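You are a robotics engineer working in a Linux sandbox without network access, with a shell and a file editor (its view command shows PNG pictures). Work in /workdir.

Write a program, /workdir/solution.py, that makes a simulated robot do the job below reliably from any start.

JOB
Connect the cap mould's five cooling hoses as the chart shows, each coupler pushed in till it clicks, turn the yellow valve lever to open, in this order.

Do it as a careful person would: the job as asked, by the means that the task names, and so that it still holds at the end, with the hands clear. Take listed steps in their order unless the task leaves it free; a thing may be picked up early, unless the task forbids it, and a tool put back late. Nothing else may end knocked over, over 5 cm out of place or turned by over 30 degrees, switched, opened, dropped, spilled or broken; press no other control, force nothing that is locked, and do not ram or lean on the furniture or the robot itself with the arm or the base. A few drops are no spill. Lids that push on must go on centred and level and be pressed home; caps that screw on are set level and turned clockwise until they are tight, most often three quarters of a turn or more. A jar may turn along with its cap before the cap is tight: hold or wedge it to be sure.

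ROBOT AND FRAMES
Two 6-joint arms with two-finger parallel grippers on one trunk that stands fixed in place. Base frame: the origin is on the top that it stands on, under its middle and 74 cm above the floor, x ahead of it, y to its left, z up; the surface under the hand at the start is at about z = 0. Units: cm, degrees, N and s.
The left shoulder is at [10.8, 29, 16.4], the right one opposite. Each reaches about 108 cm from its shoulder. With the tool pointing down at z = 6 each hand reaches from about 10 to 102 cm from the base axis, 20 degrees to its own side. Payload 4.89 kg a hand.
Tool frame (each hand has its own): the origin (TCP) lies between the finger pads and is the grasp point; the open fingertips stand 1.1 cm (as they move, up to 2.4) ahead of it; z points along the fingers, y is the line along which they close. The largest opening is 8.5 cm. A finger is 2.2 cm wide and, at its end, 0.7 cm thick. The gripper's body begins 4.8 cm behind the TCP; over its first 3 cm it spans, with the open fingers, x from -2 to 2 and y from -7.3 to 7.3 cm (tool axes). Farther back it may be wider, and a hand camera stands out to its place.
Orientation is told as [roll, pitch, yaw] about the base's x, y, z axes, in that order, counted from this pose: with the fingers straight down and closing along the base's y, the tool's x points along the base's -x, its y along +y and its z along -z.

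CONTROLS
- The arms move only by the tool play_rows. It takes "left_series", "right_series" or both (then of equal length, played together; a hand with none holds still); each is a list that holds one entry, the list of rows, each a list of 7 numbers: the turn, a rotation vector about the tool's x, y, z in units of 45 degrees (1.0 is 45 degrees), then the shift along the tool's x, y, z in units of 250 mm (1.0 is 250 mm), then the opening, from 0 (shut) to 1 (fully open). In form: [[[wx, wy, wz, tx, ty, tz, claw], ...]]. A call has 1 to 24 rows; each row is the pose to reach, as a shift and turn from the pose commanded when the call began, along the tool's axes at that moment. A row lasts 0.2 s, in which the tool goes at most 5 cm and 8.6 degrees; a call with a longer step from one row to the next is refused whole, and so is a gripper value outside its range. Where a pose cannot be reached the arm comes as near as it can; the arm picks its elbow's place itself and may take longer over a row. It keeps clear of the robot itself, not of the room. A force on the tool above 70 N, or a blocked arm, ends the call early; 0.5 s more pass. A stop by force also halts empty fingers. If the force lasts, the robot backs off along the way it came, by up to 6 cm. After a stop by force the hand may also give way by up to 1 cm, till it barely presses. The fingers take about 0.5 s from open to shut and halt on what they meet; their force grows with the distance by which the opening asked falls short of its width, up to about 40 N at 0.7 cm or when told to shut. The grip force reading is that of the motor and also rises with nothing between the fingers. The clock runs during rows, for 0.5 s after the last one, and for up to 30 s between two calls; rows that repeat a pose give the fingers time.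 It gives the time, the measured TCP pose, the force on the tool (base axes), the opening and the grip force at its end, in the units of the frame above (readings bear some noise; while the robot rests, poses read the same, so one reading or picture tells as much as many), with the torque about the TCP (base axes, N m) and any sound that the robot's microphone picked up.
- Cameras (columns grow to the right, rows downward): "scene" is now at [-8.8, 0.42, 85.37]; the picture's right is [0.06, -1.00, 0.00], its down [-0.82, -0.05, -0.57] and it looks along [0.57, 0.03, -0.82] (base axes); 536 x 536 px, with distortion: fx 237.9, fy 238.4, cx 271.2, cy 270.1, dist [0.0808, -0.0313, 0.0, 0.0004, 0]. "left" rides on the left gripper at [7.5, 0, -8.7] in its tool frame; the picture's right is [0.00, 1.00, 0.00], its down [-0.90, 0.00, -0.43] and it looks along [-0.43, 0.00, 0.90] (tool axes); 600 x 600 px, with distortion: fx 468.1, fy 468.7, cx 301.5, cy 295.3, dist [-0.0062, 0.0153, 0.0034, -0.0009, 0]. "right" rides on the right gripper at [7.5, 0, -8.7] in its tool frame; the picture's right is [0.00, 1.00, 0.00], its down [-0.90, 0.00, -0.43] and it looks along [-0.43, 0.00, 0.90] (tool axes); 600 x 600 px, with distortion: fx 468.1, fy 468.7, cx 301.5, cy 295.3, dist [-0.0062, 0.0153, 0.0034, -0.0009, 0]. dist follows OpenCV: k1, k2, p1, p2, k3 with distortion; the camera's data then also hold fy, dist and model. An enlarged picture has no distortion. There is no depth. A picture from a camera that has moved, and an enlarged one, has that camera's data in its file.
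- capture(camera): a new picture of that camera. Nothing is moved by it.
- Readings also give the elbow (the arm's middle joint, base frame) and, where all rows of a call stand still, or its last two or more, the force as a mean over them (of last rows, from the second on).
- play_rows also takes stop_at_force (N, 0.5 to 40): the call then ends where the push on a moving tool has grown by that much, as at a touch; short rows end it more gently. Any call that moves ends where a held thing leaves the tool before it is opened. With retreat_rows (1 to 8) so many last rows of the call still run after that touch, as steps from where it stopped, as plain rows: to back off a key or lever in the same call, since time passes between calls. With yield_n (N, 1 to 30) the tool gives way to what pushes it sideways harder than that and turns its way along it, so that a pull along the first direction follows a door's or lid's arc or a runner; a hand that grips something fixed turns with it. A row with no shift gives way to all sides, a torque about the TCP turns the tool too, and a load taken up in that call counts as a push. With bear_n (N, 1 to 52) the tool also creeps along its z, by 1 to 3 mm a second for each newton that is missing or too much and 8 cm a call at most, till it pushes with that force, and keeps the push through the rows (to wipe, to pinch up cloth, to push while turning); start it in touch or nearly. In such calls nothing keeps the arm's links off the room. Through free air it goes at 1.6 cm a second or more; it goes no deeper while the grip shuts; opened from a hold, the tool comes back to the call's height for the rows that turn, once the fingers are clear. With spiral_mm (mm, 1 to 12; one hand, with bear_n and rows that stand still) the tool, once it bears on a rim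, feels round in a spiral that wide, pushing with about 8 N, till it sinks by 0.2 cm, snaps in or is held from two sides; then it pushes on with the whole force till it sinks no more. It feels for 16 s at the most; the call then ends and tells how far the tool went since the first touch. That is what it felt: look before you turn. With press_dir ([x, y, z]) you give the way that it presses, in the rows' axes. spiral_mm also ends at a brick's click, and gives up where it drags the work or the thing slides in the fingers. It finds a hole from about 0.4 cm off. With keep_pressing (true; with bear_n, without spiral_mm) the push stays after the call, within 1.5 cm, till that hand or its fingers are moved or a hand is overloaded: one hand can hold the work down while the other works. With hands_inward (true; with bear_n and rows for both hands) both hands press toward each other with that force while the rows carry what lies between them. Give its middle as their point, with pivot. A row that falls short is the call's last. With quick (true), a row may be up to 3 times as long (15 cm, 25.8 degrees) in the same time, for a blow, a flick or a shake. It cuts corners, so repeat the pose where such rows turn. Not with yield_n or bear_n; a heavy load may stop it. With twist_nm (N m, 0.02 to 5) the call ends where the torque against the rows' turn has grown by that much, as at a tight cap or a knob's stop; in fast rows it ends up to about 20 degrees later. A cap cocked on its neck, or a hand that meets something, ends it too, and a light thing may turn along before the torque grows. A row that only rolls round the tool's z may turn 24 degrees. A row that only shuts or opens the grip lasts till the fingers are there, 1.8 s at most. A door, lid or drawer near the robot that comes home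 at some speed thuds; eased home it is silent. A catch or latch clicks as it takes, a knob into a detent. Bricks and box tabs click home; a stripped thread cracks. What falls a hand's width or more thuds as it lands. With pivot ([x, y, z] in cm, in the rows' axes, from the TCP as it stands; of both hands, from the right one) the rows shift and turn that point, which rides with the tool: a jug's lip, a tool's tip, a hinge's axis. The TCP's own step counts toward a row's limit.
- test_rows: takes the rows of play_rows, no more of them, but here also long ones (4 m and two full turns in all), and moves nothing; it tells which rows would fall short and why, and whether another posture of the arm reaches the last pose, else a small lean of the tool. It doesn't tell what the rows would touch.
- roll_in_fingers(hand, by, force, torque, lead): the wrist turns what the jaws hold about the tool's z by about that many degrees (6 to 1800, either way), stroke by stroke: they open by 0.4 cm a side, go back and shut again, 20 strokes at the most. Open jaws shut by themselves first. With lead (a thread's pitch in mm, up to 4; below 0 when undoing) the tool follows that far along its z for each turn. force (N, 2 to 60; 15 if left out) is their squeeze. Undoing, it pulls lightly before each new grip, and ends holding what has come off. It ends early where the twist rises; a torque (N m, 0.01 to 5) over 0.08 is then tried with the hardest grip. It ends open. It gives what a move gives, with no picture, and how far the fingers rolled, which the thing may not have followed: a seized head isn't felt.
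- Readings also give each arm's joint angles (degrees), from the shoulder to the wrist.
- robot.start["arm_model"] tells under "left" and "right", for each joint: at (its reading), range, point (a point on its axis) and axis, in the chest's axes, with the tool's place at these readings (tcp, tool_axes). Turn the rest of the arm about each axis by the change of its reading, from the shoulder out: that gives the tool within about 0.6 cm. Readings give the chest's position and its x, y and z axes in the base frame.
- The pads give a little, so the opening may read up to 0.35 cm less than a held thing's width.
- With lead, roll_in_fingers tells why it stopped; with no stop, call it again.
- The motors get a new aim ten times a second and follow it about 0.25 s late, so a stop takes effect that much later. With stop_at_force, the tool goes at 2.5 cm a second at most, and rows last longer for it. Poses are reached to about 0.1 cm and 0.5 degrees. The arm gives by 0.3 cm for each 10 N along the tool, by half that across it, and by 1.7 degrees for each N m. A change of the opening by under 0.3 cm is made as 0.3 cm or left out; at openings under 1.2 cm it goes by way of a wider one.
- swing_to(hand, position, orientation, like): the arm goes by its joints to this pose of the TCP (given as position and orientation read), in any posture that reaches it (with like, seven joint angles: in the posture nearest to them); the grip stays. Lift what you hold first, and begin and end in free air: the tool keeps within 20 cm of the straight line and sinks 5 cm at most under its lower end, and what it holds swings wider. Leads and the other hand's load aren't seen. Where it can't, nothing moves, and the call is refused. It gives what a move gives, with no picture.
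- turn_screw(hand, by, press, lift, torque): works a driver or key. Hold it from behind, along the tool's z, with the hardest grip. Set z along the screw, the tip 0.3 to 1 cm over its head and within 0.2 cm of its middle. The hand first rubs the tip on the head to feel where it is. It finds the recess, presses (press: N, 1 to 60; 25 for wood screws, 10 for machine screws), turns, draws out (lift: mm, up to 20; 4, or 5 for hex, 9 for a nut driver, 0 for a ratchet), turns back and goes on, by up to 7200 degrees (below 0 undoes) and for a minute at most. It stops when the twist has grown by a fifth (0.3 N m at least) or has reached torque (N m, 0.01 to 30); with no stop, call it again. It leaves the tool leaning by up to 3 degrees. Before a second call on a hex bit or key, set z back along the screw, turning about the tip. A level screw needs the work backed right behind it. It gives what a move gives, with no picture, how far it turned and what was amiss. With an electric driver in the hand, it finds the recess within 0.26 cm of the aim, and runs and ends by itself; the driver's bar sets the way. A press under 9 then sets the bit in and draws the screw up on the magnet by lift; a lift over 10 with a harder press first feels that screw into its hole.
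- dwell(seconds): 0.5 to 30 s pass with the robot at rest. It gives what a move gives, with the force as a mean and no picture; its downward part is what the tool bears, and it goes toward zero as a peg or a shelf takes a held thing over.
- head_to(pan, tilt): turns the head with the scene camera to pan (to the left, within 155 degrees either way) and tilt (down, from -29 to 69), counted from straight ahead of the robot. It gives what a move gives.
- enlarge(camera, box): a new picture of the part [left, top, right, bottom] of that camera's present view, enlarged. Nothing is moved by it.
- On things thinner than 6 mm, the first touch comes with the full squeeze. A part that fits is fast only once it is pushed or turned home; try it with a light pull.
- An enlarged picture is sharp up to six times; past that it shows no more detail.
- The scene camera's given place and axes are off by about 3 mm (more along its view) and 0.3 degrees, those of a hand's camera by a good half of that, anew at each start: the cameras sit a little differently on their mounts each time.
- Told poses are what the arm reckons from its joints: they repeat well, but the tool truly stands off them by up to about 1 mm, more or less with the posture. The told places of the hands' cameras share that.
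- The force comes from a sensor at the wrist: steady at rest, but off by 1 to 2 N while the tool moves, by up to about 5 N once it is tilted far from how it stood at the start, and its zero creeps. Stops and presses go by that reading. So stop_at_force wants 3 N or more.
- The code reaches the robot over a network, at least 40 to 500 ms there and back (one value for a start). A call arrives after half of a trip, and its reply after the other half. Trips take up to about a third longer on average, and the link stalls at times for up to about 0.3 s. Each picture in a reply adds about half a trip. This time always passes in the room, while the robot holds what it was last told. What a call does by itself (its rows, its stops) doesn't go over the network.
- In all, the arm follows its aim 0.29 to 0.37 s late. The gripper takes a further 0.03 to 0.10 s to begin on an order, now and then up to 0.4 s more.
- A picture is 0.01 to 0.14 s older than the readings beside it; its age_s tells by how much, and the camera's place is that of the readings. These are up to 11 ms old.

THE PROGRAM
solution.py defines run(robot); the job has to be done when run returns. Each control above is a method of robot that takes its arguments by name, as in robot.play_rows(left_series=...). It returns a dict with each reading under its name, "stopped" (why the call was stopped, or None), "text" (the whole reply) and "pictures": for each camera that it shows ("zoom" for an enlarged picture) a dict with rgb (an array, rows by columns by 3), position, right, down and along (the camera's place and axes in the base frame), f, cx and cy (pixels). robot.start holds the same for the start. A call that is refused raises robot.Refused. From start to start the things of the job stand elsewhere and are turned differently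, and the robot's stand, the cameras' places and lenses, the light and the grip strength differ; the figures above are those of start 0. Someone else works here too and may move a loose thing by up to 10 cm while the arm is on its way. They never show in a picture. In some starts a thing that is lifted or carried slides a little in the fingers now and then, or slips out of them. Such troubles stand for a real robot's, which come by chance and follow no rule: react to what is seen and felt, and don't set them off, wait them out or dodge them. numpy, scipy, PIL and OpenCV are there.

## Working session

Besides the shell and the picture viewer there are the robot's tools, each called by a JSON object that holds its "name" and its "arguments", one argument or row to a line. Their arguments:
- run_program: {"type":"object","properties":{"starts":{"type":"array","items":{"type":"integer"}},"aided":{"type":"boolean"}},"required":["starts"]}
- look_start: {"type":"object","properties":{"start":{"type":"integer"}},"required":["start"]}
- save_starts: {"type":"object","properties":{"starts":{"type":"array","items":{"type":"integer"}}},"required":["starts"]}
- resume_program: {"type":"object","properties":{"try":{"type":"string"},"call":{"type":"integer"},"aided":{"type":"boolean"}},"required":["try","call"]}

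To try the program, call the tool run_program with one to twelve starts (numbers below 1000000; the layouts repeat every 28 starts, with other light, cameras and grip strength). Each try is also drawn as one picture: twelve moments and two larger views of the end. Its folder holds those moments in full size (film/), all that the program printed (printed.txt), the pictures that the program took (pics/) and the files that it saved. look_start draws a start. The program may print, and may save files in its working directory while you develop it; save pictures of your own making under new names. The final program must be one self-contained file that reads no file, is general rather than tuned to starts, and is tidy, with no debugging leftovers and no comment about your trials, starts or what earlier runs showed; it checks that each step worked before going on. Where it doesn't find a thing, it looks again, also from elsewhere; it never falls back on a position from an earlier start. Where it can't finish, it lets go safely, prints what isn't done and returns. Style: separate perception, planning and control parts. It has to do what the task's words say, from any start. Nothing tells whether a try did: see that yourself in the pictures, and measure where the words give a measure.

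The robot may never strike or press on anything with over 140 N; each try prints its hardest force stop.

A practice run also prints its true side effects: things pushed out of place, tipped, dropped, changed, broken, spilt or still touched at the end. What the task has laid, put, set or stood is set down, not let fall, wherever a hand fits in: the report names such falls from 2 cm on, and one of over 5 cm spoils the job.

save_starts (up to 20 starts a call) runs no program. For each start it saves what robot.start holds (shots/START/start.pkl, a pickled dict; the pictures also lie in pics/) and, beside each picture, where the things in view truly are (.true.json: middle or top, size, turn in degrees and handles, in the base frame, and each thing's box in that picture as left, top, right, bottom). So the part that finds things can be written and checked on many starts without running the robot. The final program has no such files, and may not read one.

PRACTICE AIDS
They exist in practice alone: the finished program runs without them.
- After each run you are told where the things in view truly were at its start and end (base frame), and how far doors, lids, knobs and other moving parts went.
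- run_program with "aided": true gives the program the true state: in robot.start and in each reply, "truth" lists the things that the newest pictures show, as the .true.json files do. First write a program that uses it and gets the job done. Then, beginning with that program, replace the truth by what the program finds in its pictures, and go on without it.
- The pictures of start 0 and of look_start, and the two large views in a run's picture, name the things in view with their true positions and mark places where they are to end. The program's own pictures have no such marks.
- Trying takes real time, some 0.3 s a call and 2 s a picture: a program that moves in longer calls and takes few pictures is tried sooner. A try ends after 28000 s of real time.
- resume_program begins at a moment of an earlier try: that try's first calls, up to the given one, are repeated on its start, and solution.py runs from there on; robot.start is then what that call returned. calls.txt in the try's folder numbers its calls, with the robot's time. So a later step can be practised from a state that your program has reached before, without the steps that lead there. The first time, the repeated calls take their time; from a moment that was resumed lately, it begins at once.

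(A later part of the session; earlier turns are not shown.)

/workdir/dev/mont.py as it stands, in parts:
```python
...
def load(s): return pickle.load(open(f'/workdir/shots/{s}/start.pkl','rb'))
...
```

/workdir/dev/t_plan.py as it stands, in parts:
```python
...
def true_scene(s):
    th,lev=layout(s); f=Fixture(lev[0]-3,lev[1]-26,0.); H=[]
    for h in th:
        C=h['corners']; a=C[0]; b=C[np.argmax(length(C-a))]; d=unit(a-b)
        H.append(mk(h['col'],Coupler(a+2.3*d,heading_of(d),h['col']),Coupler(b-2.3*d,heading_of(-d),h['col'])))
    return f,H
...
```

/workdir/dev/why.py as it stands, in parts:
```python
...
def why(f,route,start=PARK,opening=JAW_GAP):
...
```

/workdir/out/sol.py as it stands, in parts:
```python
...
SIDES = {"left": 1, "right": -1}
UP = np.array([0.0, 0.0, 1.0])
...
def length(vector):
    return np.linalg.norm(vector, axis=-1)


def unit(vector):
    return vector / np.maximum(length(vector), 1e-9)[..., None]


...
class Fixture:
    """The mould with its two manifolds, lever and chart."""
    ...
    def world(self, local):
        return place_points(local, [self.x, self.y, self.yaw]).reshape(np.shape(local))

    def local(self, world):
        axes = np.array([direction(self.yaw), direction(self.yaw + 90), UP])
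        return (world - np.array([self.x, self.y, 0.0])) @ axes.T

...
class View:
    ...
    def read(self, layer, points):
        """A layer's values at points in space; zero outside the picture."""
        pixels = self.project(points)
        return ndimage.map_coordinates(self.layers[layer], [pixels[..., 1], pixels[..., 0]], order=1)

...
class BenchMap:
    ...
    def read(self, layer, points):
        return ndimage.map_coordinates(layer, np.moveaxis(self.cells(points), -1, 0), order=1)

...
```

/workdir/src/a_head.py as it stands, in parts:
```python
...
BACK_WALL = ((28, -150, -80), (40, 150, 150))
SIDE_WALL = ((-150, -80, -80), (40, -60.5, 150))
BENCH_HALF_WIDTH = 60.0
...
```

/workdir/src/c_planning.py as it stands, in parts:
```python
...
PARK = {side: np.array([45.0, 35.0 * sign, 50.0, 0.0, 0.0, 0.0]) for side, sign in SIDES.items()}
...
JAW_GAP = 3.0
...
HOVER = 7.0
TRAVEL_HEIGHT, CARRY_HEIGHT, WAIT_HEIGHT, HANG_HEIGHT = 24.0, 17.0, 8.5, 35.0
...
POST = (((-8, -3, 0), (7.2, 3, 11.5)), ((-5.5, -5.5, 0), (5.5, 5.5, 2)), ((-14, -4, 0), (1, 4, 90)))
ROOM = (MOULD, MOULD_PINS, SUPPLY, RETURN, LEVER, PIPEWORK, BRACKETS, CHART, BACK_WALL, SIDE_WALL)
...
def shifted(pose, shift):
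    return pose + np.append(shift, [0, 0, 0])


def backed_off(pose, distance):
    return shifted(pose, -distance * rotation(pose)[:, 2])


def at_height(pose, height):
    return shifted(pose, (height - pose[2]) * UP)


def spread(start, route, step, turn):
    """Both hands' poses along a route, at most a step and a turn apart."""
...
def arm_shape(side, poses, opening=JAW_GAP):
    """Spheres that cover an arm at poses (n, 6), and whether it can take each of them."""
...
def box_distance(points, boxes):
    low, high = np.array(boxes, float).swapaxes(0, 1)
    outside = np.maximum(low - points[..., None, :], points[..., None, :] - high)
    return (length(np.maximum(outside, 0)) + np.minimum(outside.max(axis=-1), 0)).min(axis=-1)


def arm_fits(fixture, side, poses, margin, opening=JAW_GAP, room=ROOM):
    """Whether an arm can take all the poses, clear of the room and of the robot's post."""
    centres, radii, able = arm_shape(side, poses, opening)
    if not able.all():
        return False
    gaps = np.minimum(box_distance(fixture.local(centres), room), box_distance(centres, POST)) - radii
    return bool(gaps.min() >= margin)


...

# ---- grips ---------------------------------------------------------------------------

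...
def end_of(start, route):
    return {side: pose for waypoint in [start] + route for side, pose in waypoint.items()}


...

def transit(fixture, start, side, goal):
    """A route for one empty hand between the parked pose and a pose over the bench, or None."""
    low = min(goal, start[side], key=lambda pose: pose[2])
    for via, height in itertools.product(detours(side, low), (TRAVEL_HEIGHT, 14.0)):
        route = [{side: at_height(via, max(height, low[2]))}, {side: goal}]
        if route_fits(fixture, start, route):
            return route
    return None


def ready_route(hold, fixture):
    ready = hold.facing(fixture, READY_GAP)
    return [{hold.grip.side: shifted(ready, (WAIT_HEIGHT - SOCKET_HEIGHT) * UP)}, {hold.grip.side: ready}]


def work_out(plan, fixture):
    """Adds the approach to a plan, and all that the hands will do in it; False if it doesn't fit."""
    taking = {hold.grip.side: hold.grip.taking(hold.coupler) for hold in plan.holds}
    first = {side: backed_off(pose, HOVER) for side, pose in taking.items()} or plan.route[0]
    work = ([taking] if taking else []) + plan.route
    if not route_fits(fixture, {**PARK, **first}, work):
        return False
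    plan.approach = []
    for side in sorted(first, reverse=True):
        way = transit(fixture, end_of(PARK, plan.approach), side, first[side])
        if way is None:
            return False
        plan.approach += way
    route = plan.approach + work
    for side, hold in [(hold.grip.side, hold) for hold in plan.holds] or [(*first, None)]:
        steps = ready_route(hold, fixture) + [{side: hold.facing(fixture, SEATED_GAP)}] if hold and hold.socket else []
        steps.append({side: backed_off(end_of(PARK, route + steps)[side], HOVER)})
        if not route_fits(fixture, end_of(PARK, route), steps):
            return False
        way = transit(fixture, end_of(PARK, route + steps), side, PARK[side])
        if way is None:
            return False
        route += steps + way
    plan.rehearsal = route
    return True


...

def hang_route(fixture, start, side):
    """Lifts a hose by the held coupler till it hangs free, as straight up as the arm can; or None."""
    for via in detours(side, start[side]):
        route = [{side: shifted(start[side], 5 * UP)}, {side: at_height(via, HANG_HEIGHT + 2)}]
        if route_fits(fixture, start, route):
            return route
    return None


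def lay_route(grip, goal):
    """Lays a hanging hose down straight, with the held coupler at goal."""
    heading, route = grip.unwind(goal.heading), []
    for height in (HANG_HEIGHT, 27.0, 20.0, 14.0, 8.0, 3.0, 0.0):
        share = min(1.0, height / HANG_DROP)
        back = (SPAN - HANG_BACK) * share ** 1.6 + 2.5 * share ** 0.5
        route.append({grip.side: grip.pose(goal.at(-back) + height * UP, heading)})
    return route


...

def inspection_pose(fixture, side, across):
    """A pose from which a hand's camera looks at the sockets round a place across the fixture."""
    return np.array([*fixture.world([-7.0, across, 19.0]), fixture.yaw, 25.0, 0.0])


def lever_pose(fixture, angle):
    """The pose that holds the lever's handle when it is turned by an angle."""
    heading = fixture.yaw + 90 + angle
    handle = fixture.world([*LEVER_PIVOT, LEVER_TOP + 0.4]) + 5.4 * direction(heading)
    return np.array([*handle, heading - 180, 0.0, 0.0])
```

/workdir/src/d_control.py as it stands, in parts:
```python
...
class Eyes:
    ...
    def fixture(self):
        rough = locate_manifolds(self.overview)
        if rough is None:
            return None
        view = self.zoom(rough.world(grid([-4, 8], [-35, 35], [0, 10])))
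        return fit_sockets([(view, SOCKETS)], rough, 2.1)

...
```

```bash
cd /workdir && cat > dev/t_block.py <<'E'
from lib import *
import re
np.set_printoptions(precision=1,suppress=True)
f=Fixture(46,5.5,0)
PARTS=sum([[n]*c for n,c in (('base',2),('sh',3),('up',8),('elb',3),('fore',8),('w1',3),('w2',3),('w3',4),('cam',1))],[])+['hand']*400
for l in open('/workdir/runs/012_start17/log.txt'):
    m=re.search(r' r \[([^\]]*)\]',l)
    if m and ('blocked' in l or 'leant' in l):
        p=np.array(m.group(1).split(),float)
        c,r,a=arm_shape('right',p[None])
        g=c[0,:,1]-r
        i=g.argmin()
        print(l[:7],p,a,PARTS[i],c[0,i],'%.1f'%g[i],'elb',c[0,13],c[0,15],'fore',c[0,16],c[0,23], 'B' if 'blocked' in l else '')
E
cd dev && python3 t_block.py | awk 'NR%3==1' | cut -c1-220; ls ../runs/012_start17/film
```

```text
t260.4  [ 27.  -27.4  18.4 -71.   19.4  -0.3] [ True] elb [-14.9 -48.6  52.8] -54.5 elb [-14.9 -48.6  52.8] [-19.8 -37.1  52.8] fore [-14.4 -49.8  52.8] [ 20.2 -35.3  41.5] B
t264.3  [ 27.1 -27.3  18.9 -71.3  19.5  -0.4] [ True] elb [-14.9 -48.6  52.9] -54.5 elb [-14.9 -48.6  52.9] [-19.7 -37.1  52.9] fore [-14.4 -49.8  52.9] [ 20.3 -35.2  42. ] 
t268.5  [ 27.1 -27.3  19.8 -72.1  19.6  -0.7] [ True] elb [-14.9 -48.6  52.9] -54.5 elb [-14.9 -48.6  52.9] [-19.7 -37.1  52.9] fore [-14.4 -49.8  52.9] [ 20.6 -35.1  43.1] B
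t275.4  [ 27.1 -27.3  20.  -73.2  19.9  -0.6] [ True] elb [-14.7 -48.6  53. ] -54.5 elb [-14.7 -48.6  53. ] [-19.6 -37.1  53. ] fore [-14.2 -49.8  53. ] [ 20.8 -34.9  43.2] B
t279.3  [ 27.2 -27.3  20.4 -73.6  19.9  -0.8] [ True] elb [-14.6 -48.6  53. ] -54.5 elb [-14.6 -48.6  53. ] [-19.5 -37.1  53. ] fore [-14.1 -49.8  53. ] [ 20.9 -34.9  43.7] 
t283.5  [ 27.3 -27.2  21.5 -74.4  20.1  -0.7] [ True] elb [-14.6 -48.6  53. ] -54.5 elb [-14.6 -48.6  53. ] [-19.5 -37.1  53. ] fore [-14.1 -49.8  53. ] [ 21.2 -34.8  44.8] B
t291.1  [ 27.5 -27.   22.2 -75.5  20.1  -0.5] [ True] elb [-14.3 -48.6  53.2] -54.5 elb [-14.3 -48.6  53.2] [-19.3 -37.1  53.2] fore [-13.8 -49.8  53.2] [ 21.5 -34.6  45.5] B
t295.2  [ 27.5 -27.   22.7 -75.8  20.2  -0.6] [ True] elb [-14.3 -48.6  53.2] -54.5 elb [-14.3 -48.6  53.2] [-19.3 -37.1  53.2] fore [-13.8 -49.8  53.2] [ 21.6 -34.5  46.1] 
t299.1  [ 27.7 -26.9  23.7 -76.5  20.3  -0.5] [ True] elb [-14.2 -48.6  53.3] -54.5 elb [-14.2 -48.6  53.3] [-19.2 -37.2  53.3] fore [-13.7 -49.8  53.3] [ 21.8 -34.3  47.1] B
t306.7  [ 27.8 -26.8  24.4 -77.2  20.4  -0.1] [ True] elb [-14.1 -48.6  53.3] -54.5 elb [-14.1 -48.6  53.3] [-19.1 -37.2  53.3] fore [-13.6 -49.8  53.3] [ 22.  -34.2  47.8] B
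t310.9  [ 27.9 -26.8  24.9 -77.6  20.4  -0.2] [ True] elb [-14.  -48.6  53.4] -54.5 elb [-14.  -48.6  53.4] [-19.  -37.1  53.4] fore [-13.5 -49.8  53.4] [ 22.1 -34.2  48.4] 
t314.9  [ 28.1 -26.7  26.3 -78.3  20.5   0.2] [ True] elb [-13.9 -48.6  53.4] -54.5 elb [-13.9 -48.6  53.4] [-19.  -37.2  53.4] fore [-13.4 -49.8  53.4] [ 22.3 -34.1  49.7] B
t323.2  [ 28.2 -26.6  26.7 -77.5  20.2   0.1] [ True] elb [-14.1 -48.6  53.3] -54.5 elb [-14.1 -48.6  53.3] [-19.1 -37.1  53.3] fore [-13.5 -49.8  53.3] [ 22.3 -34.1  50.1] B
t327.3  [ 28.3 -26.6  27.4 -77.8  20.3   0.3] [ True] elb [-14.  -48.6  53.4] -54.5 elb [-14.  -48.6  53.4] [-19.  -37.1  53.4] fore [-13.4 -49.8  53.4] [ 22.4 -34.   50.8] 
t331.5  [ 28.4 -26.5  28.7 -78.7  20.4   0.8] [ True] elb [-13.8 -48.6  53.5] -54.5 elb [-13.8 -48.6  53.5] [-18.9 -37.2  53.5] fore [-13.3 -49.8  53.5] [ 22.5 -33.9  52.1] B
t339.7  [ 28.5 -26.4  29.2 -77.6  20.    0.6] [ True] elb [-13.9 -48.6  53.4] -54.5 elb [-13.9 -48.6  53.4] [-18.9 -37.1  53.4] fore [-13.4 -49.8  53.4] [ 22.5 -34.   52.5] B
t344.0  [ 28.6 -26.3  29.9 -77.9  20.    0.8] [ True] elb [-13.8 -48.6  53.5] -54.5 elb [-13.8 -48.6  53.5] [-18.9 -37.1  53.5] fore [-13.3 -49.8  53.5] [ 22.6 -33.9  53.2] 
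t348.0  [ 28.6 -26.1  31.1 -78.8  20.    1.1] [ True] elb [-13.6 -48.6  53.6] -54.5 elb [-13.6 -48.6  53.6] [-18.7 -37.2  53.6] fore [-13.1 -49.8  53.6] [ 22.7 -33.8  54.5] B
t356.7  [ 28.6 -26.1  31.5 -76.6  19.    1. ] [ True] elb [-14.1 -48.6  53.3] -54.5 elb [-14.1 -48.6  53.3] [-19.1 -37.1  53.3] fore [-13.6 -49.8  53.3] [ 22.3 -34.1  54.8] B
t361.0  [ 28.6 -26.1  32.3 -77.   19.1   1.1] [ True] elb [-14.  -48.6  53.4] -54.5 elb [-14.  -48.6  53.4] [-19.  -37.1  53.4] fore [-13.5 -49.8  53.4] [ 22.3 -34.1  55.6] 
t365.2  [ 28.7 -25.9  33.8 -77.6  19.2   1.6] [ True] elb [-13.8 -48.6  53.5] -54.5 elb [-13.8 -48.6  53.5] [-18.9 -37.2  53.5] fore [-13.3 -49.8  53.5] [ 22.4 -34.   57.1] B
t373.4  [ 28.8 -25.9  34.3 -77.2  18.9   1.8] [ True] elb [-14.  -48.6  53.4] -54.5 elb [-14.  -48.6  53.4] [-19.  -37.1  53.4] fore [-13.4 -49.8  53.4] [ 22.3 -34.1  57.5] B
t377.7  [ 28.8 -25.9  35.1 -77.5  19.    1.9] [ True] elb [-13.8 -48.6  53.5] -54.5 elb [-13.8 -48.6  53.5] [-18.8 -37.1  53.5] fore [-13.2 -49.8  53.5] [ 22.3 -34.   58.4] 
t381.7  [ 28.8 -25.7  36.8 -78.2  19.1   2.5] [ True] elb [-13.4 -48.6  53.7] -54.5 elb [-13.4 -48.6  53.7] [-18.6 -37.2  53.7] fore [-12.9 -49.8  53.7] [ 22.4 -33.8  60. ] B
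t391.2  [ 28.9 -25.5  37.3 -77.4  18.7   2.5] [ True] elb [-13.3 -48.5  53.8] -54.4 elb [-13.3 -48.5  53.8] [-18.5 -37.2  53.8] fore [-12.8 -49.7  53.8] [ 22.4 -33.8  60.4] B
t395.5  [ 28.9 -25.3  38.2 -77.6  18.8   2.6] [ True] elb [-13.  -48.5  53.9] -54.4 elb [-13.  -48.5  53.9] [-18.2 -37.2  53.9] fore [-12.5 -49.7  53.9] [ 22.5 -33.6  61.4] 
t399.4  [ 28.9 -25.2  39.8 -78.1  18.8   3. ] [ True] elb [-12.7 -48.6  54.1] -54.5 elb [-12.7 -48.6  54.1] [-18.  -37.2  54.1] fore [-12.1 -49.7  54.1] [ 22.4 -33.5  62.9] B
t409.1  [ 29.  -24.9  40.4 -77.6  18.6   3.2] [ True] elb [-12.5 -48.5  54.2] -54.4 elb [-12.5 -48.5  54.2] [-17.8 -37.2  54.2] fore [-11.9 -49.7  54.2] [ 22.5 -33.4  63.5] B
t413.5  [ 28.9 -24.5  42.4 -77.9  18.6   3.5] [ True] elb [-11.8 -48.5  54.5] -54.4 elb [-11.8 -48.5  54.5] [-17.3 -37.3  54.5] fore [-11.2 -49.7  54.5] [ 22.5 -33.1  65.5] 
t418.1  [ 27.9 -22.3  50.2 -78.   18.5   3.8] [ True] elb [ -8.  -48.1  56.1] -54.0 elb [ -8.  -48.1  56.1] [-14.4 -37.3  56.1] fore [ -7.3 -49.2  56.1] [ 22.8 -31.1  73.5] 
t582.2  [ 25.2 -13.7  18.6 -83.6   9.1   0.1] [ True] elb [ -4.6 -47.9  57.2] -53.8 elb [ -4.6 -47.9  57.2] [-12.4 -38.1  57.2] fore [ -3.8 -48.9  57.2] [ 24.8 -26.1  43.3] B
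t603.6  [ 27.2 -18.6  20.2 -75.    8.9  -0.3] [ True] elb [ -9.3 -48.4  55.6] -54.3 elb [ -9.3 -48.4  55.6] [-15.5 -37.6  55.6] fore [ -8.6 -49.6  55.6] [ 24.  -30.9  44.5] B
t607.7  [ 27.4 -18.5  21.3 -75.3   9.1  -0.6] [ True] elb [ -9.3 -48.5  55.6] -54.4 elb [ -9.3 -48.5  55.6] [-15.5 -37.6  55.6] fore [ -8.6 -49.6  55.6] [ 24.3 -30.7  45.7] 
t611.8  [ 27.6 -18.3  23.3 -75.8   9.4  -0.9] [ True] elb [ -9.2 -48.5  55.6] -54.4 elb [ -9.2 -48.5  55.6] [-15.4 -37.7  55.6] fore [ -8.5 -49.6  55.6] [ 24.7 -30.4  47.8] B
t618.5  [ 27.8 -18.1  24.3 -77.    9.5  -0.9] [ True] elb [ -9.  -48.4  55.7] -54.3 elb [ -9.  -48.4  55.7] [-15.3 -37.6  55.7] fore [ -8.4 -49.5  55.7] [ 25.  -30.2  48.8] B
t622.6  [ 27.9 -17.9  25.9 -77.1   9.7  -1.2] [ True] elb [ -8.9 -48.4  55.7] -54.3 elb [ -8.9 -48.4  55.7] [-15.2 -37.6  55.7] fore [ -8.2 -49.5  55.7] [ 25.3 -29.9  50.5] 
t627.0  [ 28.1 -17.3  30.8 -77.6   9.8  -1.3] [ True] elb [ -8.5 -48.4  55.9] -54.3 elb [ -8.5 -48.4  55.9] [-14.9 -37.7  55.9] fore [ -7.8 -49.5  55.9] [ 25.7 -29.2  55.4] B
t640.7  [ 27.1 -18.5  19.9 -75.6   8.8  -0.2] [ True] elb [ -9.3 -48.5  55.6] -54.4 elb [ -9.3 -48.5  55.6] [-15.5 -37.6  55.6] fore [ -8.6 -49.6  55.6] [ 23.9 -30.9  44.3] B
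t644.8  [ 27.2 -18.4  21.  -76.2   9.   -0.5] [ True] elb [ -9.2 -48.5  55.6] -54.4 elb [ -9.2 -48.5  55.6] [-15.5 -37.6  55.6] fore [ -8.6 -49.6  55.6] [ 24.2 -30.7  45.4] 
t649.0  [ 27.5 -18.3  23.3 -76.8   9.4  -1.1] [ True] elb [ -9.1 -48.5  55.6] -54.4 elb [ -9.1 -48.5  55.6] [-15.4 -37.7  55.6] fore [ -8.5 -49.6  55.6] [ 24.7 -30.3  47.8] B
t655.9  [ 27.6 -18.2  24.4 -77.3   9.6  -1.3] [ True] elb [ -9.  -48.4  55.7] -54.3 elb [ -9.  -48.4  55.7] [-15.3 -37.6  55.7] fore [ -8.4 -49.6  55.7] [ 25.  -30.1  49. ] B
t660.1  [ 27.8 -17.9  26.7 -77.6   9.6  -1.4] [ True] elb [ -8.9 -48.4  55.7] -54.3 elb [ -8.9 -48.4  55.7] [-15.2 -37.6  55.7] fore [ -8.2 -49.5  55.7] [ 25.4 -29.8  51.3] 
t664.5  [ 28.  -17.2  31.3 -78.    9.7  -1.6] [ True] elb [ -8.3 -48.4  56. ] -54.3 elb [ -8.3 -48.4  56. ] [-14.8 -37.7  56. ] fore [ -7.6 -49.5  56. ] [ 25.9 -29.1  56. ] B
t748.7  [ 25.  -14.2  16.9   0.4  -0.3  -0.4] [ True] elb [ -7.8 -48.4  56.1] -54.3 elb [ -7.8 -48.4  56.1] [-14.5 -37.8  56.1] fore [ -7.1 -49.5  56.1] [ 23.5 -30.1  41.2] B
t752.9  [ 25.2 -14.3  17.7   0.2  -0.6  -0.6] [ True] elb [ -8.  -48.4  56.1] -54.3 elb [ -8.  -48.4  56.1] [-14.6 -37.8  56.1] fore [ -7.3 -49.5  56.1] [ 23.7 -30.1  42. ] 
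t757.0  [ 25.4 -14.4  19.1   0.   -1.1  -1. ] [ True] elb [ -8.2 -48.4  56. ] -54.3 elb [ -8.2 -48.4  56. ] [-14.8 -37.8  56. ] fore [ -7.6 -49.5  56. ] [ 24.1 -30.   43.5] B
t831.2  [ 25.7 -14.6  20.    3.4  -1.3  -1.5] [ True] elb [ -8.3 -48.4  55.9] -54.3 elb [ -8.3 -48.4  55.9] [-14.9 -37.7  55.9] fore [ -7.7 -49.5  55.9] [ 24.3 -30.   44.5] B
t835.6  [ 25.9 -14.7  21.2   3.4  -1.7  -1.8] [ True] elb [ -8.4 -48.4  55.9] -54.3 elb [ -8.4 -48.4  55.9] [-14.9 -37.7  55.9] fore [ -7.8 -49.5  55.9] [ 24.6 -29.9  45.8] 
t840.0  [ 26.3 -14.7  24.2   3.1  -2.2  -2.3] [ True] elb [ -8.6 -48.4  55.8] -54.3 elb [ -8.6 -48.4  55.8] [-15.  -37.7  55.8] fore [ -7.9 -49.5  55.8] [ 25.2 -29.7  48.9] B
t848.1  [ 26.7 -14.6  27.    5.1  -2.3  -2.4] [ True] elb [ -8.6 -48.4  55.8] -54.3 elb [ -8.6 -48.4  55.8] [-15.  -37.7  55.8] fore [ -7.9 -49.5  55.8] [ 25.5 -29.5  51.7] B
00_0s.png
01_36s.png
02_92s.png
03_135s.png
04_196s.png
05_271s.png
06_418s.png
07_576s.png
08_716s.png
09_796s.png
10_893s.png
11_999s.png
```

```bash
cd /workdir && cat > dev/t_block.py <<'E'
from lib import *
import re
np.set_printoptions(precision=2,suppress=True)
rows=[]
for l in open('/workdir/runs/012_start17/log.txt'):
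    m=re.search(r' r \[([^\]]*)\]',l)
    if m and ('blocked' in l):
        p=np.array(m.group(1).split(),float)
        c,r,a=arm_shape('right',p[None])
        inward=unit(c[0,15]-c[0,13]); elbow=c[0,13]-2*inward
        rows.append([*elbow,inward[1],np.sqrt(1-inward[1]**2),p[2]])
R=np.array(rows)
A=np.c_[R[:,3],R[:,4]]; b=54.5+R[:,1]
x=np.linalg.lstsq(A,b,rcond=None)[0]; print(x,(A@x-b).std())
A=np.c_[R[:,3],R[:,4],np.ones(len(R))]
x=np.linalg.lstsq(A,b,rcond=None)[0]; print(x,(A@x-b).std())
for r,bb in list(zip(R,b))[::4]: print(r,'%.2f'%bb)
E
cd dev && python3 t_block.py; cat sim.py
```

```text
[2.23 4.94] 0.0970030806948153
[-17.22  -6.21  22.32] 0.03098386970637067
[-14.17 -50.47  52.84   0.92   0.39  18.42] 4.03
[-14.04 -50.49  52.9    0.92   0.39  20.2 ] 4.01
[-13.79 -50.46  53.05   0.92   0.39  21.47] 4.04
[-13.4  -50.47  53.25   0.92   0.4   23.32] 4.03
[-13.21 -50.45  53.35   0.92   0.4   24.95] 4.05
[-13.25 -50.41  53.34   0.92   0.4   26.68] 4.09
[-12.93 -50.41  53.51   0.91   0.41  29.41] 4.09
[-12.83 -50.42  53.56   0.91   0.41  31.15] 4.08
[-13.16 -50.44  53.38   0.92   0.4   33.01] 4.06
[-12.97 -50.44  53.48   0.91   0.41  35.13] 4.06
[-12.47 -50.37  53.75   0.91   0.41  37.27] 4.13
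[-11.57 -50.35  54.19   0.9    0.43  40.64] 4.15
[ -4.21 -49.61  56.95   0.8    0.6   16.55] 4.89
[ -8.29 -50.18  55.58   0.87   0.5   20.16] 4.32
[ -8.06 -50.17  55.67   0.86   0.5   24.59] 4.33
[ -7.42 -50.13  55.9    0.86   0.52  30.75] 4.37
[ -8.12 -50.2   55.64   0.86   0.5   23.28] 4.30
[ -7.69 -50.12  55.81   0.86   0.51  28.32] 4.38
[ -7.07 -50.13  56.01   0.85   0.53  18.35] 4.37
[ -7.41 -50.15  55.9    0.85   0.52  21.23] 4.35
[ -7.59 -50.12  55.84   0.86   0.51  27.  ] 4.38
from why import *
def draw(f,H,title=''):
    k=4.2; im=np.full((int(58*k),int(106*k),3),235,np.uint8); P=lambda p:(int((53-p[1])*k),int((54-p[0])*k))
    for b,col in ((MOULD,(90,90,90)),(SUPPLY,(200,80,0)),(RETURN,(0,0,200))): cv2.rectangle(im,P(f.world(np.array(b[0]))),P(f.world(np.array(b[1]))),col,-1)
    for y in(42,-42): cv2.circle(im,P((6,y)),int(7.5*k),(160,160,160),-1)
    cv2.circle(im,P((0,0)),int(5.5*k),(60,60,60),-1); cv2.line(im,P((54,f.y-60.5)),P((-4,f.y-60.5)),(0,0,0),2)
    for h in H:
        col={'blue':(255,60,0),'red':(0,0,255),'black':(0,0,0)}[h.colour]
        cv2.polylines(im,[np.array([P(p) for p in h.line])],False,col,2)
        for e in h.ends: cv2.line(im,P(e.at(-1.5)),P(e.at(1.5)),(0,170,220),6)
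    cv2.putText(im,title,(3,14),0,0.5,(0,120,0),2); cv2.rectangle(im,(0,0),(im.shape[1]-1,im.shape[0]-1),(0,0,0)); return im
def simulate(s,noise=0.,n=16,rng=None,verbose=False):
    f,H=true_scene(s); order={id(h):i for i,h in enumerate(H)}; keep=list(H); hist=History(); log=[]; ims=[]
    for k in range(n):
        cross(H,order); P=Planner(f,LINKS,H,hist)
        if not P.open_links: log.append('DONE'); break
        p=next(P.proposals(),None)
        ims.append(draw(f,H,f'{s}.{k} '+(p.kind+' '+p.hose.colour if p else 'none')))
        if p is None: log.append('STUCK'); break
        if verbose and p.kind!='connect':
            for h in P.loose:
                if P.just_laid(h):
                    L=list(P.connections(h)); print(k,'laid',[np.round(e.centre[:2]) for e in h.ends],[P.lies_level(h,e) for e in h.ends],len(L),[work_out(q,f) for q in L],P.endangered_by(h))
        hist.plans.append(p); H.remove(p.hose)
        if p.kind=='connect':
            hist.plans.clear(); n=loop_of(f,P.link_for(p.hose)); log.append(''.join(h.socket+('' if h.roll==0 and h.grip.tilt==10 else f'({h.grip.tilt:.0f},{h.roll:.0f})') for h in p.holds))
        elif p.kind=='lay':
            g=p.holds[0].grip; c,a,_=g.carried(p.route[-1][g.side]); b=direction(heading_of(a)+(rng.normal()*noise if noise else 0))
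            n=mk(p.hose.colour,Coupler(c,heading_of(a),p.hose.colour),Coupler(c-34.8*b,heading_of(-b),p.hose.colour))
            log.append(f'lay-{p.hose.colour[:3]}'+('' if (g.tilt,g.backward)==(10,False) else f'({g.tilt:.0f},{int(g.backward)})'))
        else:
            (sd,a),=p.route[1].items(); d=p.route[2][sd][:3]-a[:3]; d*=0.7
            n=mk(p.hose.colour,*[Coupler(e.centre+d,e.heading,e.colour) for e in p.hose.ends]); log.append('rake-'+p.hose.colour[:3])
        H.append(n); keep.append(n); order[id(n)]=10+k
    return log,ims
if __name__=='__main__':
    A=[]
    if len(sys.argv)>1 and sys.argv[1]!='noise':
        for s in map(int,sys.argv[1:]):
            log,ims=simulate(s,n=9,verbose=True); print(s,*log); A+=(ims+[ims[-1]*0]*9)[:8]
        mosaic(A,4)
    else:
        for s in range(28):
            t=time.time(); log,_=simulate(s,noise=2.*(len(sys.argv)>1),rng=np.random.default_rng(s)); print(s,*log,'%.0fs'%(time.time()-t))
```

View /workdir/runs/012_start17/film/07_576s.png

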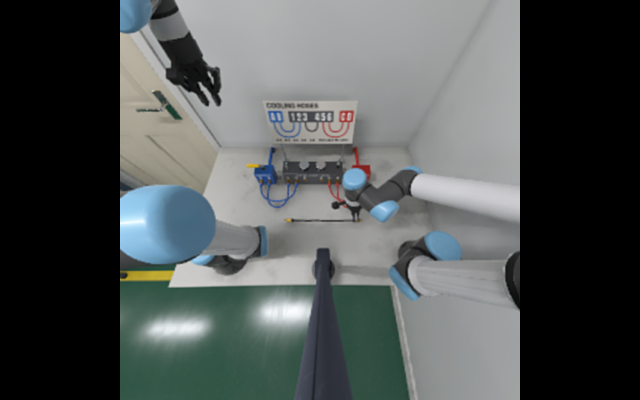

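```bash
cd /workdir && sed -i 's/SIDE_WALL = ((-150, -80, -80), (40, -60.5, 150))/SIDE_WALL = ((-150, -80, -80), (40, -58.9, 150))/' src/a_head.py && nproc && cd dev && time python3 sim.py noise; cat t_plan.py layouts.py
```

```text
2
0 C6 B1 lay-blu(0,0) A2 lay-red D5 lay-bla 34 DONE 2s
1 C6 lay-blu B1 lay-red D5 lay-blu A2 34 DONE 3s
2 C6 lay-blu B1 lay-red(22,0) D5 lay-blu A2 lay-bla 34 DONE 2s
3 lay-red(0,0) lay-red C(6,-0)6 lay-blu(22,0) B1 lay-blu A2 lay-red D(6,-12)5 lay-bla 34 DONE 4s
4 lay-red C6 lay-blu(10,1) B1 lay-red D5 lay-blu A2 lay-bla 34 DONE 4s
5 lay-red C6 lay-blu(10,1) B1 lay-red D5 lay-blu(-12,0) A2 34 DONE 3s
6 rake-red lay-red C6 lay-red lay-blu lay-blu B1 34 lay-red D(10,-12)5 lay-blu A(6,0)2 DONE 4s
7 lay-red(-12,1) C6 lay-blu(22,1) B1 lay-bla 34 lay-blu A2 lay-red D5 DONE 3s
8 C6 lay-red D5 lay-blu B1 lay-blu A2 34 DONE 2s
9 lay-blu B1 lay-red C6 lay-blu(-12,1) A2 lay-red D5 lay-bla 34 DONE 3s
10 lay-blu B1 lay-red C6 lay-blu A2 lay-red D5 lay-bla(0,0) 34 DONE 3s
11 C6 lay-blu(10,1) B1 lay-red D5 lay-blu(0,0) A2 34 DONE 2s
12 B1 lay-blu(-12,0) A2 lay-red C6 lay-red(0,0) D5 34 DONE 2s
13 lay-blu B1 lay-red C6 lay-blu A2 lay-red(-12,0) D5 34 DONE 3s
14 lay-blu B(6,0)1 lay-blu A(6,12)2 lay-bla(22,0) 34 lay-red(22,1) lay-red C6 rake-red STUCK 7s
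15 B1 lay-blu(10,1) lay-blu A2 lay-red C6 lay-red D5 34 DONE 2s
16 B1 lay-blu(10,1) A2 lay-red C6 lay-red D5 lay-bla 34 DONE 3s
17 B1 C6 lay-blu A2 lay-bla 34 lay-red D5 DONE 2s
18 B1 lay-blu(0,0) A2 lay-red C6 lay-red D5 lay-bla 34 DONE 2s
19 lay-red C6 lay-red D5 lay-bla 34 lay-blu lay-blu B1 A2 DONE 3s
20 lay-blu B1 lay-red C6 lay-red D5 lay-blu A2 34 DONE 3s
21 rake-red B(6,0)1 lay-blu A2 C6 lay-red D5 3(6,0)4 DONE 2s
22 rake-red lay-blu B1 lay-red(-12,0) C(10,-12)6 lay-red(22,0) D(6,-12)5 34 lay-blu A2 DONE 4s
23 C6 lay-blu B1 lay-red(22,0) D5 lay-blu A2 34 DONE 2s
24 B1 lay-blu(10,1) A2 lay-red(22,0) C6 lay-red(10,1) D5 lay-bla 34 DONE 4s
25 B1 lay-blu A2 lay-red C6 lay-red D5 34 DONE 2s
26 rake-red B1 lay-blu(10,1) A2 lay-red C6 D5 34 DONE 2s
27 lay-blu B1 lay-red C6 lay-blu A2 lay-red D5 lay-bla 34 DONE 3s
from lib import *
LINKS=[('blue','A','2'),('blue','B','1'),('black','3','4'),('red','5','D'),('red','6','C')]
def mk(col,a,b):
    return Hose(col,np.linspace(a.at(-2.4),b.at(-2.4),31)*[1,1,0]+0.45*UP,[a,b])
def true_scene(s):
    th,lev=layout(s); f=Fixture(lev[0]-3,lev[1]-26,0.); H=[]
    for h in th:
        C=h['corners']; a=C[0]; b=C[np.argmax(length(C-a))]; d=unit(a-b)
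        H.append(mk(h['col'],Coupler(a+2.3*d,heading_of(d),h['col']),Coupler(b-2.3*d,heading_of(-d),h['col'])))
    return f,H
def cross(H,order):
    for h in H:
        h.below=[o for o in H if o is not h and order[id(o)]>order[id(h)] and cKDTree(outline_of(o)[0][:,:2]).query(outline_of(h)[0][:,:2])[0].min()<0.6]
if __name__=='__main__':
  for s in ([int(a) for a in sys.argv[1:]] or range(28)):
    f,H=true_scene(s); order={id(h):i for i,h in enumerate(H)}; keep=list(H); hist=History(); log=[]; t=time.time()
    for k in range(16):
        cross(H,order); P=Planner(f,LINKS,H,hist)
        if not P.open_links: log.append('DONE'); break
        p=next(P.proposals(),None)
        if p is None: log.append('STUCK'); break
        hist.plans.append(p); H.remove(p.hose)
        if p.kind=='connect':
            n=loop_of(f,P.link_for(p.hose)); log.append(''.join(h.socket+('' if h.roll==0 and h.grip.tilt==10 else f'({h.grip.tilt:.0f},{h.roll:.0f})') for h in p.holds))
        elif p.kind=='lay':
            g=p.holds[0].grip; c,a,_=g.carried(p.route[-1][g.side]); n=mk(p.hose.colour,Coupler(c,heading_of(a),p.hose.colour),Coupler(c-34.8*a,heading_of(-a),p.hose.colour))
            log.append(f'lay-{p.hose.colour[:3]}'+('' if (g.tilt,g.backward)==(10,False) else f'({g.tilt:.0f},{int(g.backward)})'))
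        else:
            (sd,a),=p.route[1].items(); d=p.route[2][sd][:3]-a[:3]; d*=0.7
            n=mk(p.hose.colour,*[Coupler(e.centre+d,e.heading,e.colour) for e in p.hose.ends]); log.append('rake-'+p.hose.colour[:3])
        H.append(n); keep.append(n); order[id(n)]=10+k
    print(s,f.x,f.y,' '.join(log),'%.0fs'%(time.time()-t))
import json,numpy as np,cv2,glob
def layout(s):
    th={}
    T=json.load(open(f'/workdir/shots/{s}/pics/000_scene.true.json'))['things']
    hoses=[];lever=None
    for t in T:
        if t['name'].endswith('hose'): hoses.append(dict(col=t['name'].split()[0],corners=np.array(t['corners']),centre=np.array(t['centre']),cp=[]))
        elif t['name'].endswith('coupler'): hoses[-1]['cp'].append((np.array(t['centre']),t['yaw'],t['name']))
        elif 'valve' in t['name']: lever=t['pivot']
    return hoses,lever
if __name__=='__main__':
    ims=[]
    for s in range(28):
        hoses,lev=layout(s); k=3.6
        im=np.full((int(66*k),int(124*k),3),235,np.uint8)
        P=lambda p:(int((62-p[1])*k),int((58-p[0])*k))
        f,c=lev[0]-3,lev[1]-26
        for a,b,d,col in((15.75,-15.75,8,(90,90,90)),(30.75,21.25,6,(200,80,0)),(-21.25,-30.75,6,(0,0,200))):
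            cv2.rectangle(im,P((f+d,c+a)),P((f,c+b)),col,-1)
        for y in(42,-42):
            cv2.circle(im,P((6,y)),int(7.5*k),(160,160,160),-1); cv2.circle(im,P((6,y)),int(26*k),(190,190,190),1)
        cv2.circle(im,P((0,0)),int(5.5*k),(60,60,60),-1)
        for h in hoses:
            col={'blue':(255,60,0),'red':(0,0,255),'black':(0,0,0)}[h['col']]
            C=h['corners']; a=C[0]; b=C[np.argmax(np.linalg.norm(C-a,axis=1))]
            cv2.line(im,P(a),P(b),col,2)
            for p,yaw,_ in h['cp']: cv2.circle(im,P(p),4,(0,170,220),-1)
        cv2.putText(im,f'{s} f{f:.0f} c{c:.1f}',(3,14),0,0.5,(0,120,0),2)
        cv2.rectangle(im,(0,0),(im.shape[1]-1,im.shape[0]-1),(0,0,0))
        ims.append(im)
    cv2.imwrite('/workdir/out/t.png',np.vstack([np.hstack(ims[i:i+4]) for i in range(0,28,4)]))
real	1m22.906s
user	1m21.019s
sys	0m0.634s
```

```bash
cd /workdir/dev && cat > t_start.py <<'E'
from why import *
import pickle
np.set_printoptions(precision=1,suppress=True)
for s in range(28):
    st=pickle.load(open(f'/workdir/shots/{s}/start.pkl','rb'))
    f,_=true_scene(s)
    P={k:np.array([*st[k+'_position'],0,0,0.]) for k in SIDES}
    r1=[{k:at_height(p,50) for k,p in P.items()},PARK]
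    def ey(r):
        tr=np.array([p['right'] for p in spread(P,r,1,5)]); c,rad,a=arm_shape('right',tr); return (c[...,1]-rad).min()
    insp=[{side: inspection_pose(f, side, 18.6 * sign) for side, sign in SIDES.items()}]
    print(s,f.x,f.y,P['left'][:3],P['right'][:3],st['left_orientation'],'%.1f %.1f'%(ey(r1),ey([PARK])),why(f,r1,P,8.5),why(f,[PARK],P,8.5),why(f,insp))
E
python3 t_start.py; ls ../shots
```

```text
0 46.0 0.5 [54.7 45.5 38.4] [ 37.2 -11.   45.2] [0.0, 0.0, 0.0] -50.5 -50.5 [] [] []
1 41.0 0.5 [45.6 32.7 39.2] [ 46.3 -10.6  38.3] [0.0, 0.0, 0.0] -50.5 -50.5 [] [] []
2 41.0 -4.5 [50.4 24.7 39.5] [37.8 -8.6 48.1] [0.0, 0.0, 0.0] -50.5 -50.5 [] [] []
3 36.0 -4.5 [48.9 27.4 39.1] [ 45.3 -13.8  43.2] [0.0, 0.1, 0.0] -50.5 -50.5 [] [] []
4 41.0 -4.5 [52.5 29.8 41.1] [ 46.3 -10.5  38.4] [0.0, 0.0, 0.0] -50.5 -50.5 [] [] []
5 41.0 -4.5 [43.3 19.4 46.4] [ 44.2 -17.5  43. ] [-0.1, 0.0, 0.1] -50.5 -50.5 [] [] []
6 36.0 0.5 [43.9 34.9 48.7] [47.3 -4.1 41.8] [0.0, 0.0, 0.0] -50.5 -50.5 [] [] []
7 41.0 0.5 [46.1 31.9 42.6] [47. -7. 41.] [0.0, 0.0, 0.0] -50.5 -50.5 [] [] []
8 46.0 -9.5 [44.  17.8 42.4] [ 48.6 -28.1  42.9] [0.0, 0.0, 0.0] -50.5 -50.5 [] [] []
9 41.0 0.5 [57.5 51.1 38.5] [47.1 -6.3 42.6] [0.0, -0.1, -0.2] -50.5 -50.5 [] [] []
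10 41.0 0.5 [49.8 43.  44. ] [38.1 -7.9 47.4] [0.0, 0.1, 0.0] -50.5 -50.5 [] [] []
11 41.0 -9.5 [36.6 12.9 47.2] [ 53.8 -28.   41.5] [0.0, 0.0, 0.0] -50.5 -50.5 [] [] []
12 41.0 0.5 [46.8 31.  44.5] [38.4 -6.3 48. ] [0.0, 0.0, -0.1] -50.5 -50.5 [] [] []
13 46.0 -4.5 [53.5 17.  39.2] [ 43.9 -18.3  44. ] [0.0, 0.0, 0.0] -50.5 -50.5 [] [] []
14 36.0 5.5 [40.2 39.1 47.1] [38.8  2.2 44.5] [0.0, 0.0, 0.0] -50.5 -50.5 [] [] ['0:left unable [30. 25. 22.  0. 23.  0.]', '0:right elb-SIDE -3.4']
15 41.0 -4.5 [47.6 29.7 40.4] [ 53.2 -17.8  38.9] [-0.1, 0.0, 0.1] -50.5 -50.5 [] [] []
16 41.0 -4.5 [49.3 26.8 44.1] [ 45.6 -13.1  41. ] [0.0, 0.0, 0.0] -50.5 -50.5 [] [] []
17 46.0 5.5 [42.  37.2 43.5] [38.8  0.9 44.9] [0.0, 0.0, 0.0] -50.5 -50.5 [] [] []
18 46.0 -9.5 [44.  17.7 43.2] [ 48.3 -28.4  38. ] [0.0, 0.2, 0.0] -50.5 -50.5 [] [] []
19 41.0 -4.5 [46.8 30.9 43.4] [ 44.8 -15.3  40.3] [0.0, 0.0, 0.0] -50.5 -50.5 [] [] []
20 41.0 -4.5 [42.3 21.6 48.1] [ 46.3 -10.8  38.4] [0.0, 0.0, 0.0] -50.5 -50.5 [] [] []
21 46.0 5.5 [41.5 37.8 47.8] [47.5 -2.2 40.9] [0.0, 0.0, 0.0] -50.5 -50.5 [] [] []
22 36.0 -4.5 [52.5 34.  38. ] [37.8 -8.9 45.9] [0.0, 0.0, 0.0] -50.5 -50.5 [] [] []
23 41.0 5.5 [47.9 46.1 41.8] [47.5 -1.9 41.8] [0.0, 0.1, 0.0] -50.5 -50.5 [] [] ['0:right elb-SIDE -0.3']
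24 46.0 -9.5 [35.1 16.7 48.7] [ 36.1 -14.5  48.8] [0.0, 0.0, 0.0] -50.5 -50.5 [] [] []
25 46.0 -4.5 [46.8 30.9 46.5] [ 43.6 -19.   44. ] [0.0, 0.1, 0.0] -50.5 -50.5 [] [] []
26 46.0 -9.5 [37.3 10.8 48.4] [ 44.7 -16.   41.5] [-0.1, 0.0, 0.0] -50.5 -50.5 [] [] []
27 41.0 5.5 [42.5 42.2 42.4] [47.4  2.5 41.8] [0.0, -0.1, 0.0] -50.5 -50.5 [] [] ['0:right elb-SIDE -0.3']
0
1
10
11
12
13
14
15
16
17
18
19
2
20
21
22
23
24
25
26
27
3
4
5
6
7
8
9
```

```bash
cd /workdir && python3 - <<'E'
import re
p='src/c_planning.py'; s=open(p).read()
old=s[s.index('def arm_fits('):s.index('# ---- grips')]
new='''def room_gaps(fixture, centres, radii):
    """The distance of each of an arm's spheres from the room and from the robot's post."""
    return np.minimum(box_distance(fixture.local(centres), ROOM), box_distance(centres, POST)) - radii


def arm_fits(fixture, side, poses, margin, opening=JAW_GAP):
    centres, radii, able = arm_shape(side, poses, opening)
    return bool(able.all() and room_gaps(fixture, centres, radii).min() >= margin)


def route_fits(fixture, start, route, opening=JAW_GAP):
    """Whether both arms can follow a route, clear of the room and of each other.

    A part that is too near already at the start only has to come no nearer.
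    """
    def clear(gaps, margin):
        return bool(np.all(gaps >= np.minimum(margin, gaps[0] - 0.1)))

    poses = [start] + spread(start, route, 4.0, 15.0)
    centres = {}
    for side in SIDES:
        centres[side], radii, able = arm_shape(side, [pose[side] for pose in poses], opening)
        if any(side in waypoint for waypoint in route):
            if np.any(able[:-1] & ~able[1:]) or not (able[-1] and clear(room_gaps(fixture, centres[side], radii), 0.25)):
                return False
    bulky = (radii > 0) | (np.arange(len(radii)) % 3 == 0)
    radii = np.maximum(radii[bulky], 1.0)
    return clear(length(centres["left"][:, bulky, None] - centres["right"][:, None, bulky]) - radii[:, None] - radii, 1.0)


def first_fitting(fixture, start, routes):
    return next((route for route in routes if route_fits(fixture, start, route)), None)


'''
s=s.replace(old,new)
old=s[s.index('def transit('):s.index('def ready_route')]
new='''def transit(fixture, start, side, goal):
    """A route for one empty hand between the parked pose and a pose over the bench, or None."""
    low = min(goal, start[side], key=lambda pose: pose[2])
    return first_fitting(fixture, start, ([{side: at_height(via, max(height, low[2]))}, {side: goal}]
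                                          for via in detours(side, low) for height in (TRAVEL_HEIGHT, 14.0)))


def withdrawal(fixture, start, side):
    """A route that draws an open hand back from its work and parks it, or None."""
    for distance in (HOVER, 4.5, 2.0, 0.0):
        back = [{side: backed_off(start[side], distance)}]
        way = route_fits(fixture, start, back) and transit(fixture, end_of(start, back), side, PARK[side])
        if way:
            return back + way
    return None


'''
s=s.replace(old,new)
old=s[s.index('        steps.append({side: backed_off(end_of'):s.index('    plan.rehearsal = route')]
new='''        way = route_fits(fixture, end_of(PARK, route), steps) and withdrawal(fixture, end_of(PARK, route + steps), side)
        if not way:
            return False
        route += steps + way
'''
s=s.replace(old,new)
old=s[s.index('def hang_route('):s.index('def lay_route(')]
new='''def hang_route(fixture, start, side):
    """Lifts a hose by the held coupler till it hangs free, as straight up as the arm can; or None."""
    return first_fitting(fixture, start, ([{side: shifted(start[side], 5 * UP)}, {side: at_height(via, HANG_HEIGHT + 2)}]
                                          for via in detours(side, start[side])))


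'''
s=s.replace(old,new)
old=s[s.index('def inspection_pose('):s.index('def lever_pose(')]
new='''def inspection_route(fixture, start, side):
    """A route to where a hand's camera sees the four outer sockets on its side, or None."""
    for across, (standoff, height, tilt) in itertools.product((18.6, 21.0), ((7, 19, 25), (5, 15, 16), (3, 13, 8))):
        pose = np.array([*fixture.world([-standoff, SIDES[side] * across, height]), fixture.yaw, tilt, 0.0])
        route = arm_fits(fixture, side, [pose], 0.8) and transit(fixture, start, side, pose)
        if route:
            return route
    return None


'''
s=s.replace(old,new)
open(p,'w').write(s)
E
cat > dev/t_start.py <<'E'
from why import *
np.set_printoptions(precision=1,suppress=True)
for fx in (36,41,46):
  for c in (-9.5,-4.5,0.5,5.5):
    f=Fixture(fx,c,0.)
    out=[]
    for side in SIDES:
        r=inspection_route(f,PARK,side); out.append(None if r is None else [w[side] for w in r])
    lv=[]
    for a in (0,45,95):
        p=lever_pose(f,a); lv.append([w for w in why(f,[{'left':at_height(p,28)},{'left':p},{'left':at_height(p,28)},{'left':PARK['left']}]) if 'LEVER' not in w])
    print(fx,c,out,lv)
E
cd dev && python3 t_start.py
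```

```text
36 -9.5 [[array([29. ,  9.1, 24. ,  0. , 25. ,  0. ]), array([29. ,  9.1, 19. ,  0. , 25. ,  0. ])], [array([ 31. , -28.1,  15. ,   0. ,  16. ,   0. ]), array([ 31. , -28.1,  15. ,   0. ,  16. ,   0. ])]] [[], [], []]
36 -4.5 [[array([29. , 14.1, 24. ,  0. , 25. ,  0. ]), array([29. , 14.1, 19. ,  0. , 25. ,  0. ])], [array([ 29. , -23.1,  19. ,   0. ,  25. ,   0. ]), array([ 29. , -23.1,  19. ,   0. ,  25. ,   0. ])]] [[], [], []]
36 0.5 [[array([29. , 19.1, 24. ,  0. , 25. ,  0. ]), array([29. , 19.1, 19. ,  0. , 25. ,  0. ])], [array([ 31. , -18.1,  24. ,   0. ,  16. ,   0. ]), array([ 31. , -18.1,  15. ,   0. ,  16. ,   0. ])]] [[], [], []]
36 5.5 [[array([31. , 24.1, 24. ,  0. , 16. ,  0. ]), array([31. , 24.1, 15. ,  0. , 16. ,  0. ])], [array([ 39. , -13.1,  24. ,   0. ,  16. ,   0. ]), array([ 31. , -13.1,  15. ,   0. ,  16. ,   0. ])]] [[], [], []]
41 -9.5 [[array([34. ,  9.1, 24. ,  0. , 25. ,  0. ]), array([34. ,  9.1, 19. ,  0. , 25. ,  0. ])], [array([ 34. , -28.1,  19. ,   0. ,  25. ,   0. ]), array([ 34. , -28.1,  19. ,   0. ,  25. ,   0. ])]] [[], [], []]
41 -4.5 [[array([34. , 14.1, 24. ,  0. , 25. ,  0. ]), array([34. , 14.1, 19. ,  0. , 25. ,  0. ])], [array([ 34. , -23.1,  24. ,   0. ,  25. ,   0. ]), array([ 34. , -23.1,  19. ,   0. ,  25. ,   0. ])]] [[], [], []]
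41 0.5 [[array([34. , 19.1, 24. ,  0. , 25. ,  0. ]), array([34. , 19.1, 19. ,  0. , 25. ,  0. ])], [array([ 34. , -18.1,  24. ,   0. ,  25. ,   0. ]), array([ 34. , -18.1,  19. ,   0. ,  25. ,   0. ])]] [[], [], []]
41 5.5 [[array([34. , 24.1, 24. ,  0. , 25. ,  0. ]), array([34. , 24.1, 19. ,  0. , 25. ,  0. ])], [array([ 36. , -13.1,  24. ,   0. ,  16. ,   0. ]), array([ 36. , -13.1,  15. ,   0. ,  16. ,   0. ])]] [[], [], []]
46 -9.5 [[array([39. ,  9.1, 24. ,  0. , 25. ,  0. ]), array([39. ,  9.1, 19. ,  0. , 25. ,  0. ])], [array([ 39. , -28.1,  24. ,   0. ,  25. ,   0. ]), array([ 39. , -28.1,  19. ,   0. ,  25. ,   0. ])]] [[], [], []]
46 -4.5 [[array([39. , 14.1, 24. ,  0. , 25. ,  0. ]), array([39. , 14.1, 19. ,  0. , 25. ,  0. ])], [array([ 39. , -23.1,  24. ,   0. ,  25. ,   0. ]), array([ 39. , -23.1,  19. ,   0. ,  25. ,   0. ])]] [[], [], []]
46 0.5 [[array([39. , 19.1, 24. ,  0. , 25. ,  0. ]), array([39. , 19.1, 19. ,  0. , 25. ,  0. ])], [array([ 39. , -18.1,  24. ,   0. ,  25. ,   0. ]), array([ 39. , -18.1,  19. ,   0. ,  25. ,   0. ])]] [[], [], []]
46 5.5 [[array([39. , 24.1, 24. ,  0. , 25. ,  0. ]), array([39. , 24.1, 19. ,  0. , 25. ,  0. ])], [array([ 39. , -13.1,  24. ,   0. ,  25. ,   0. ]), array([ 39. , -13.1,  19. ,   0. ,  25. ,   0. ])]] [[], [], []]
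```

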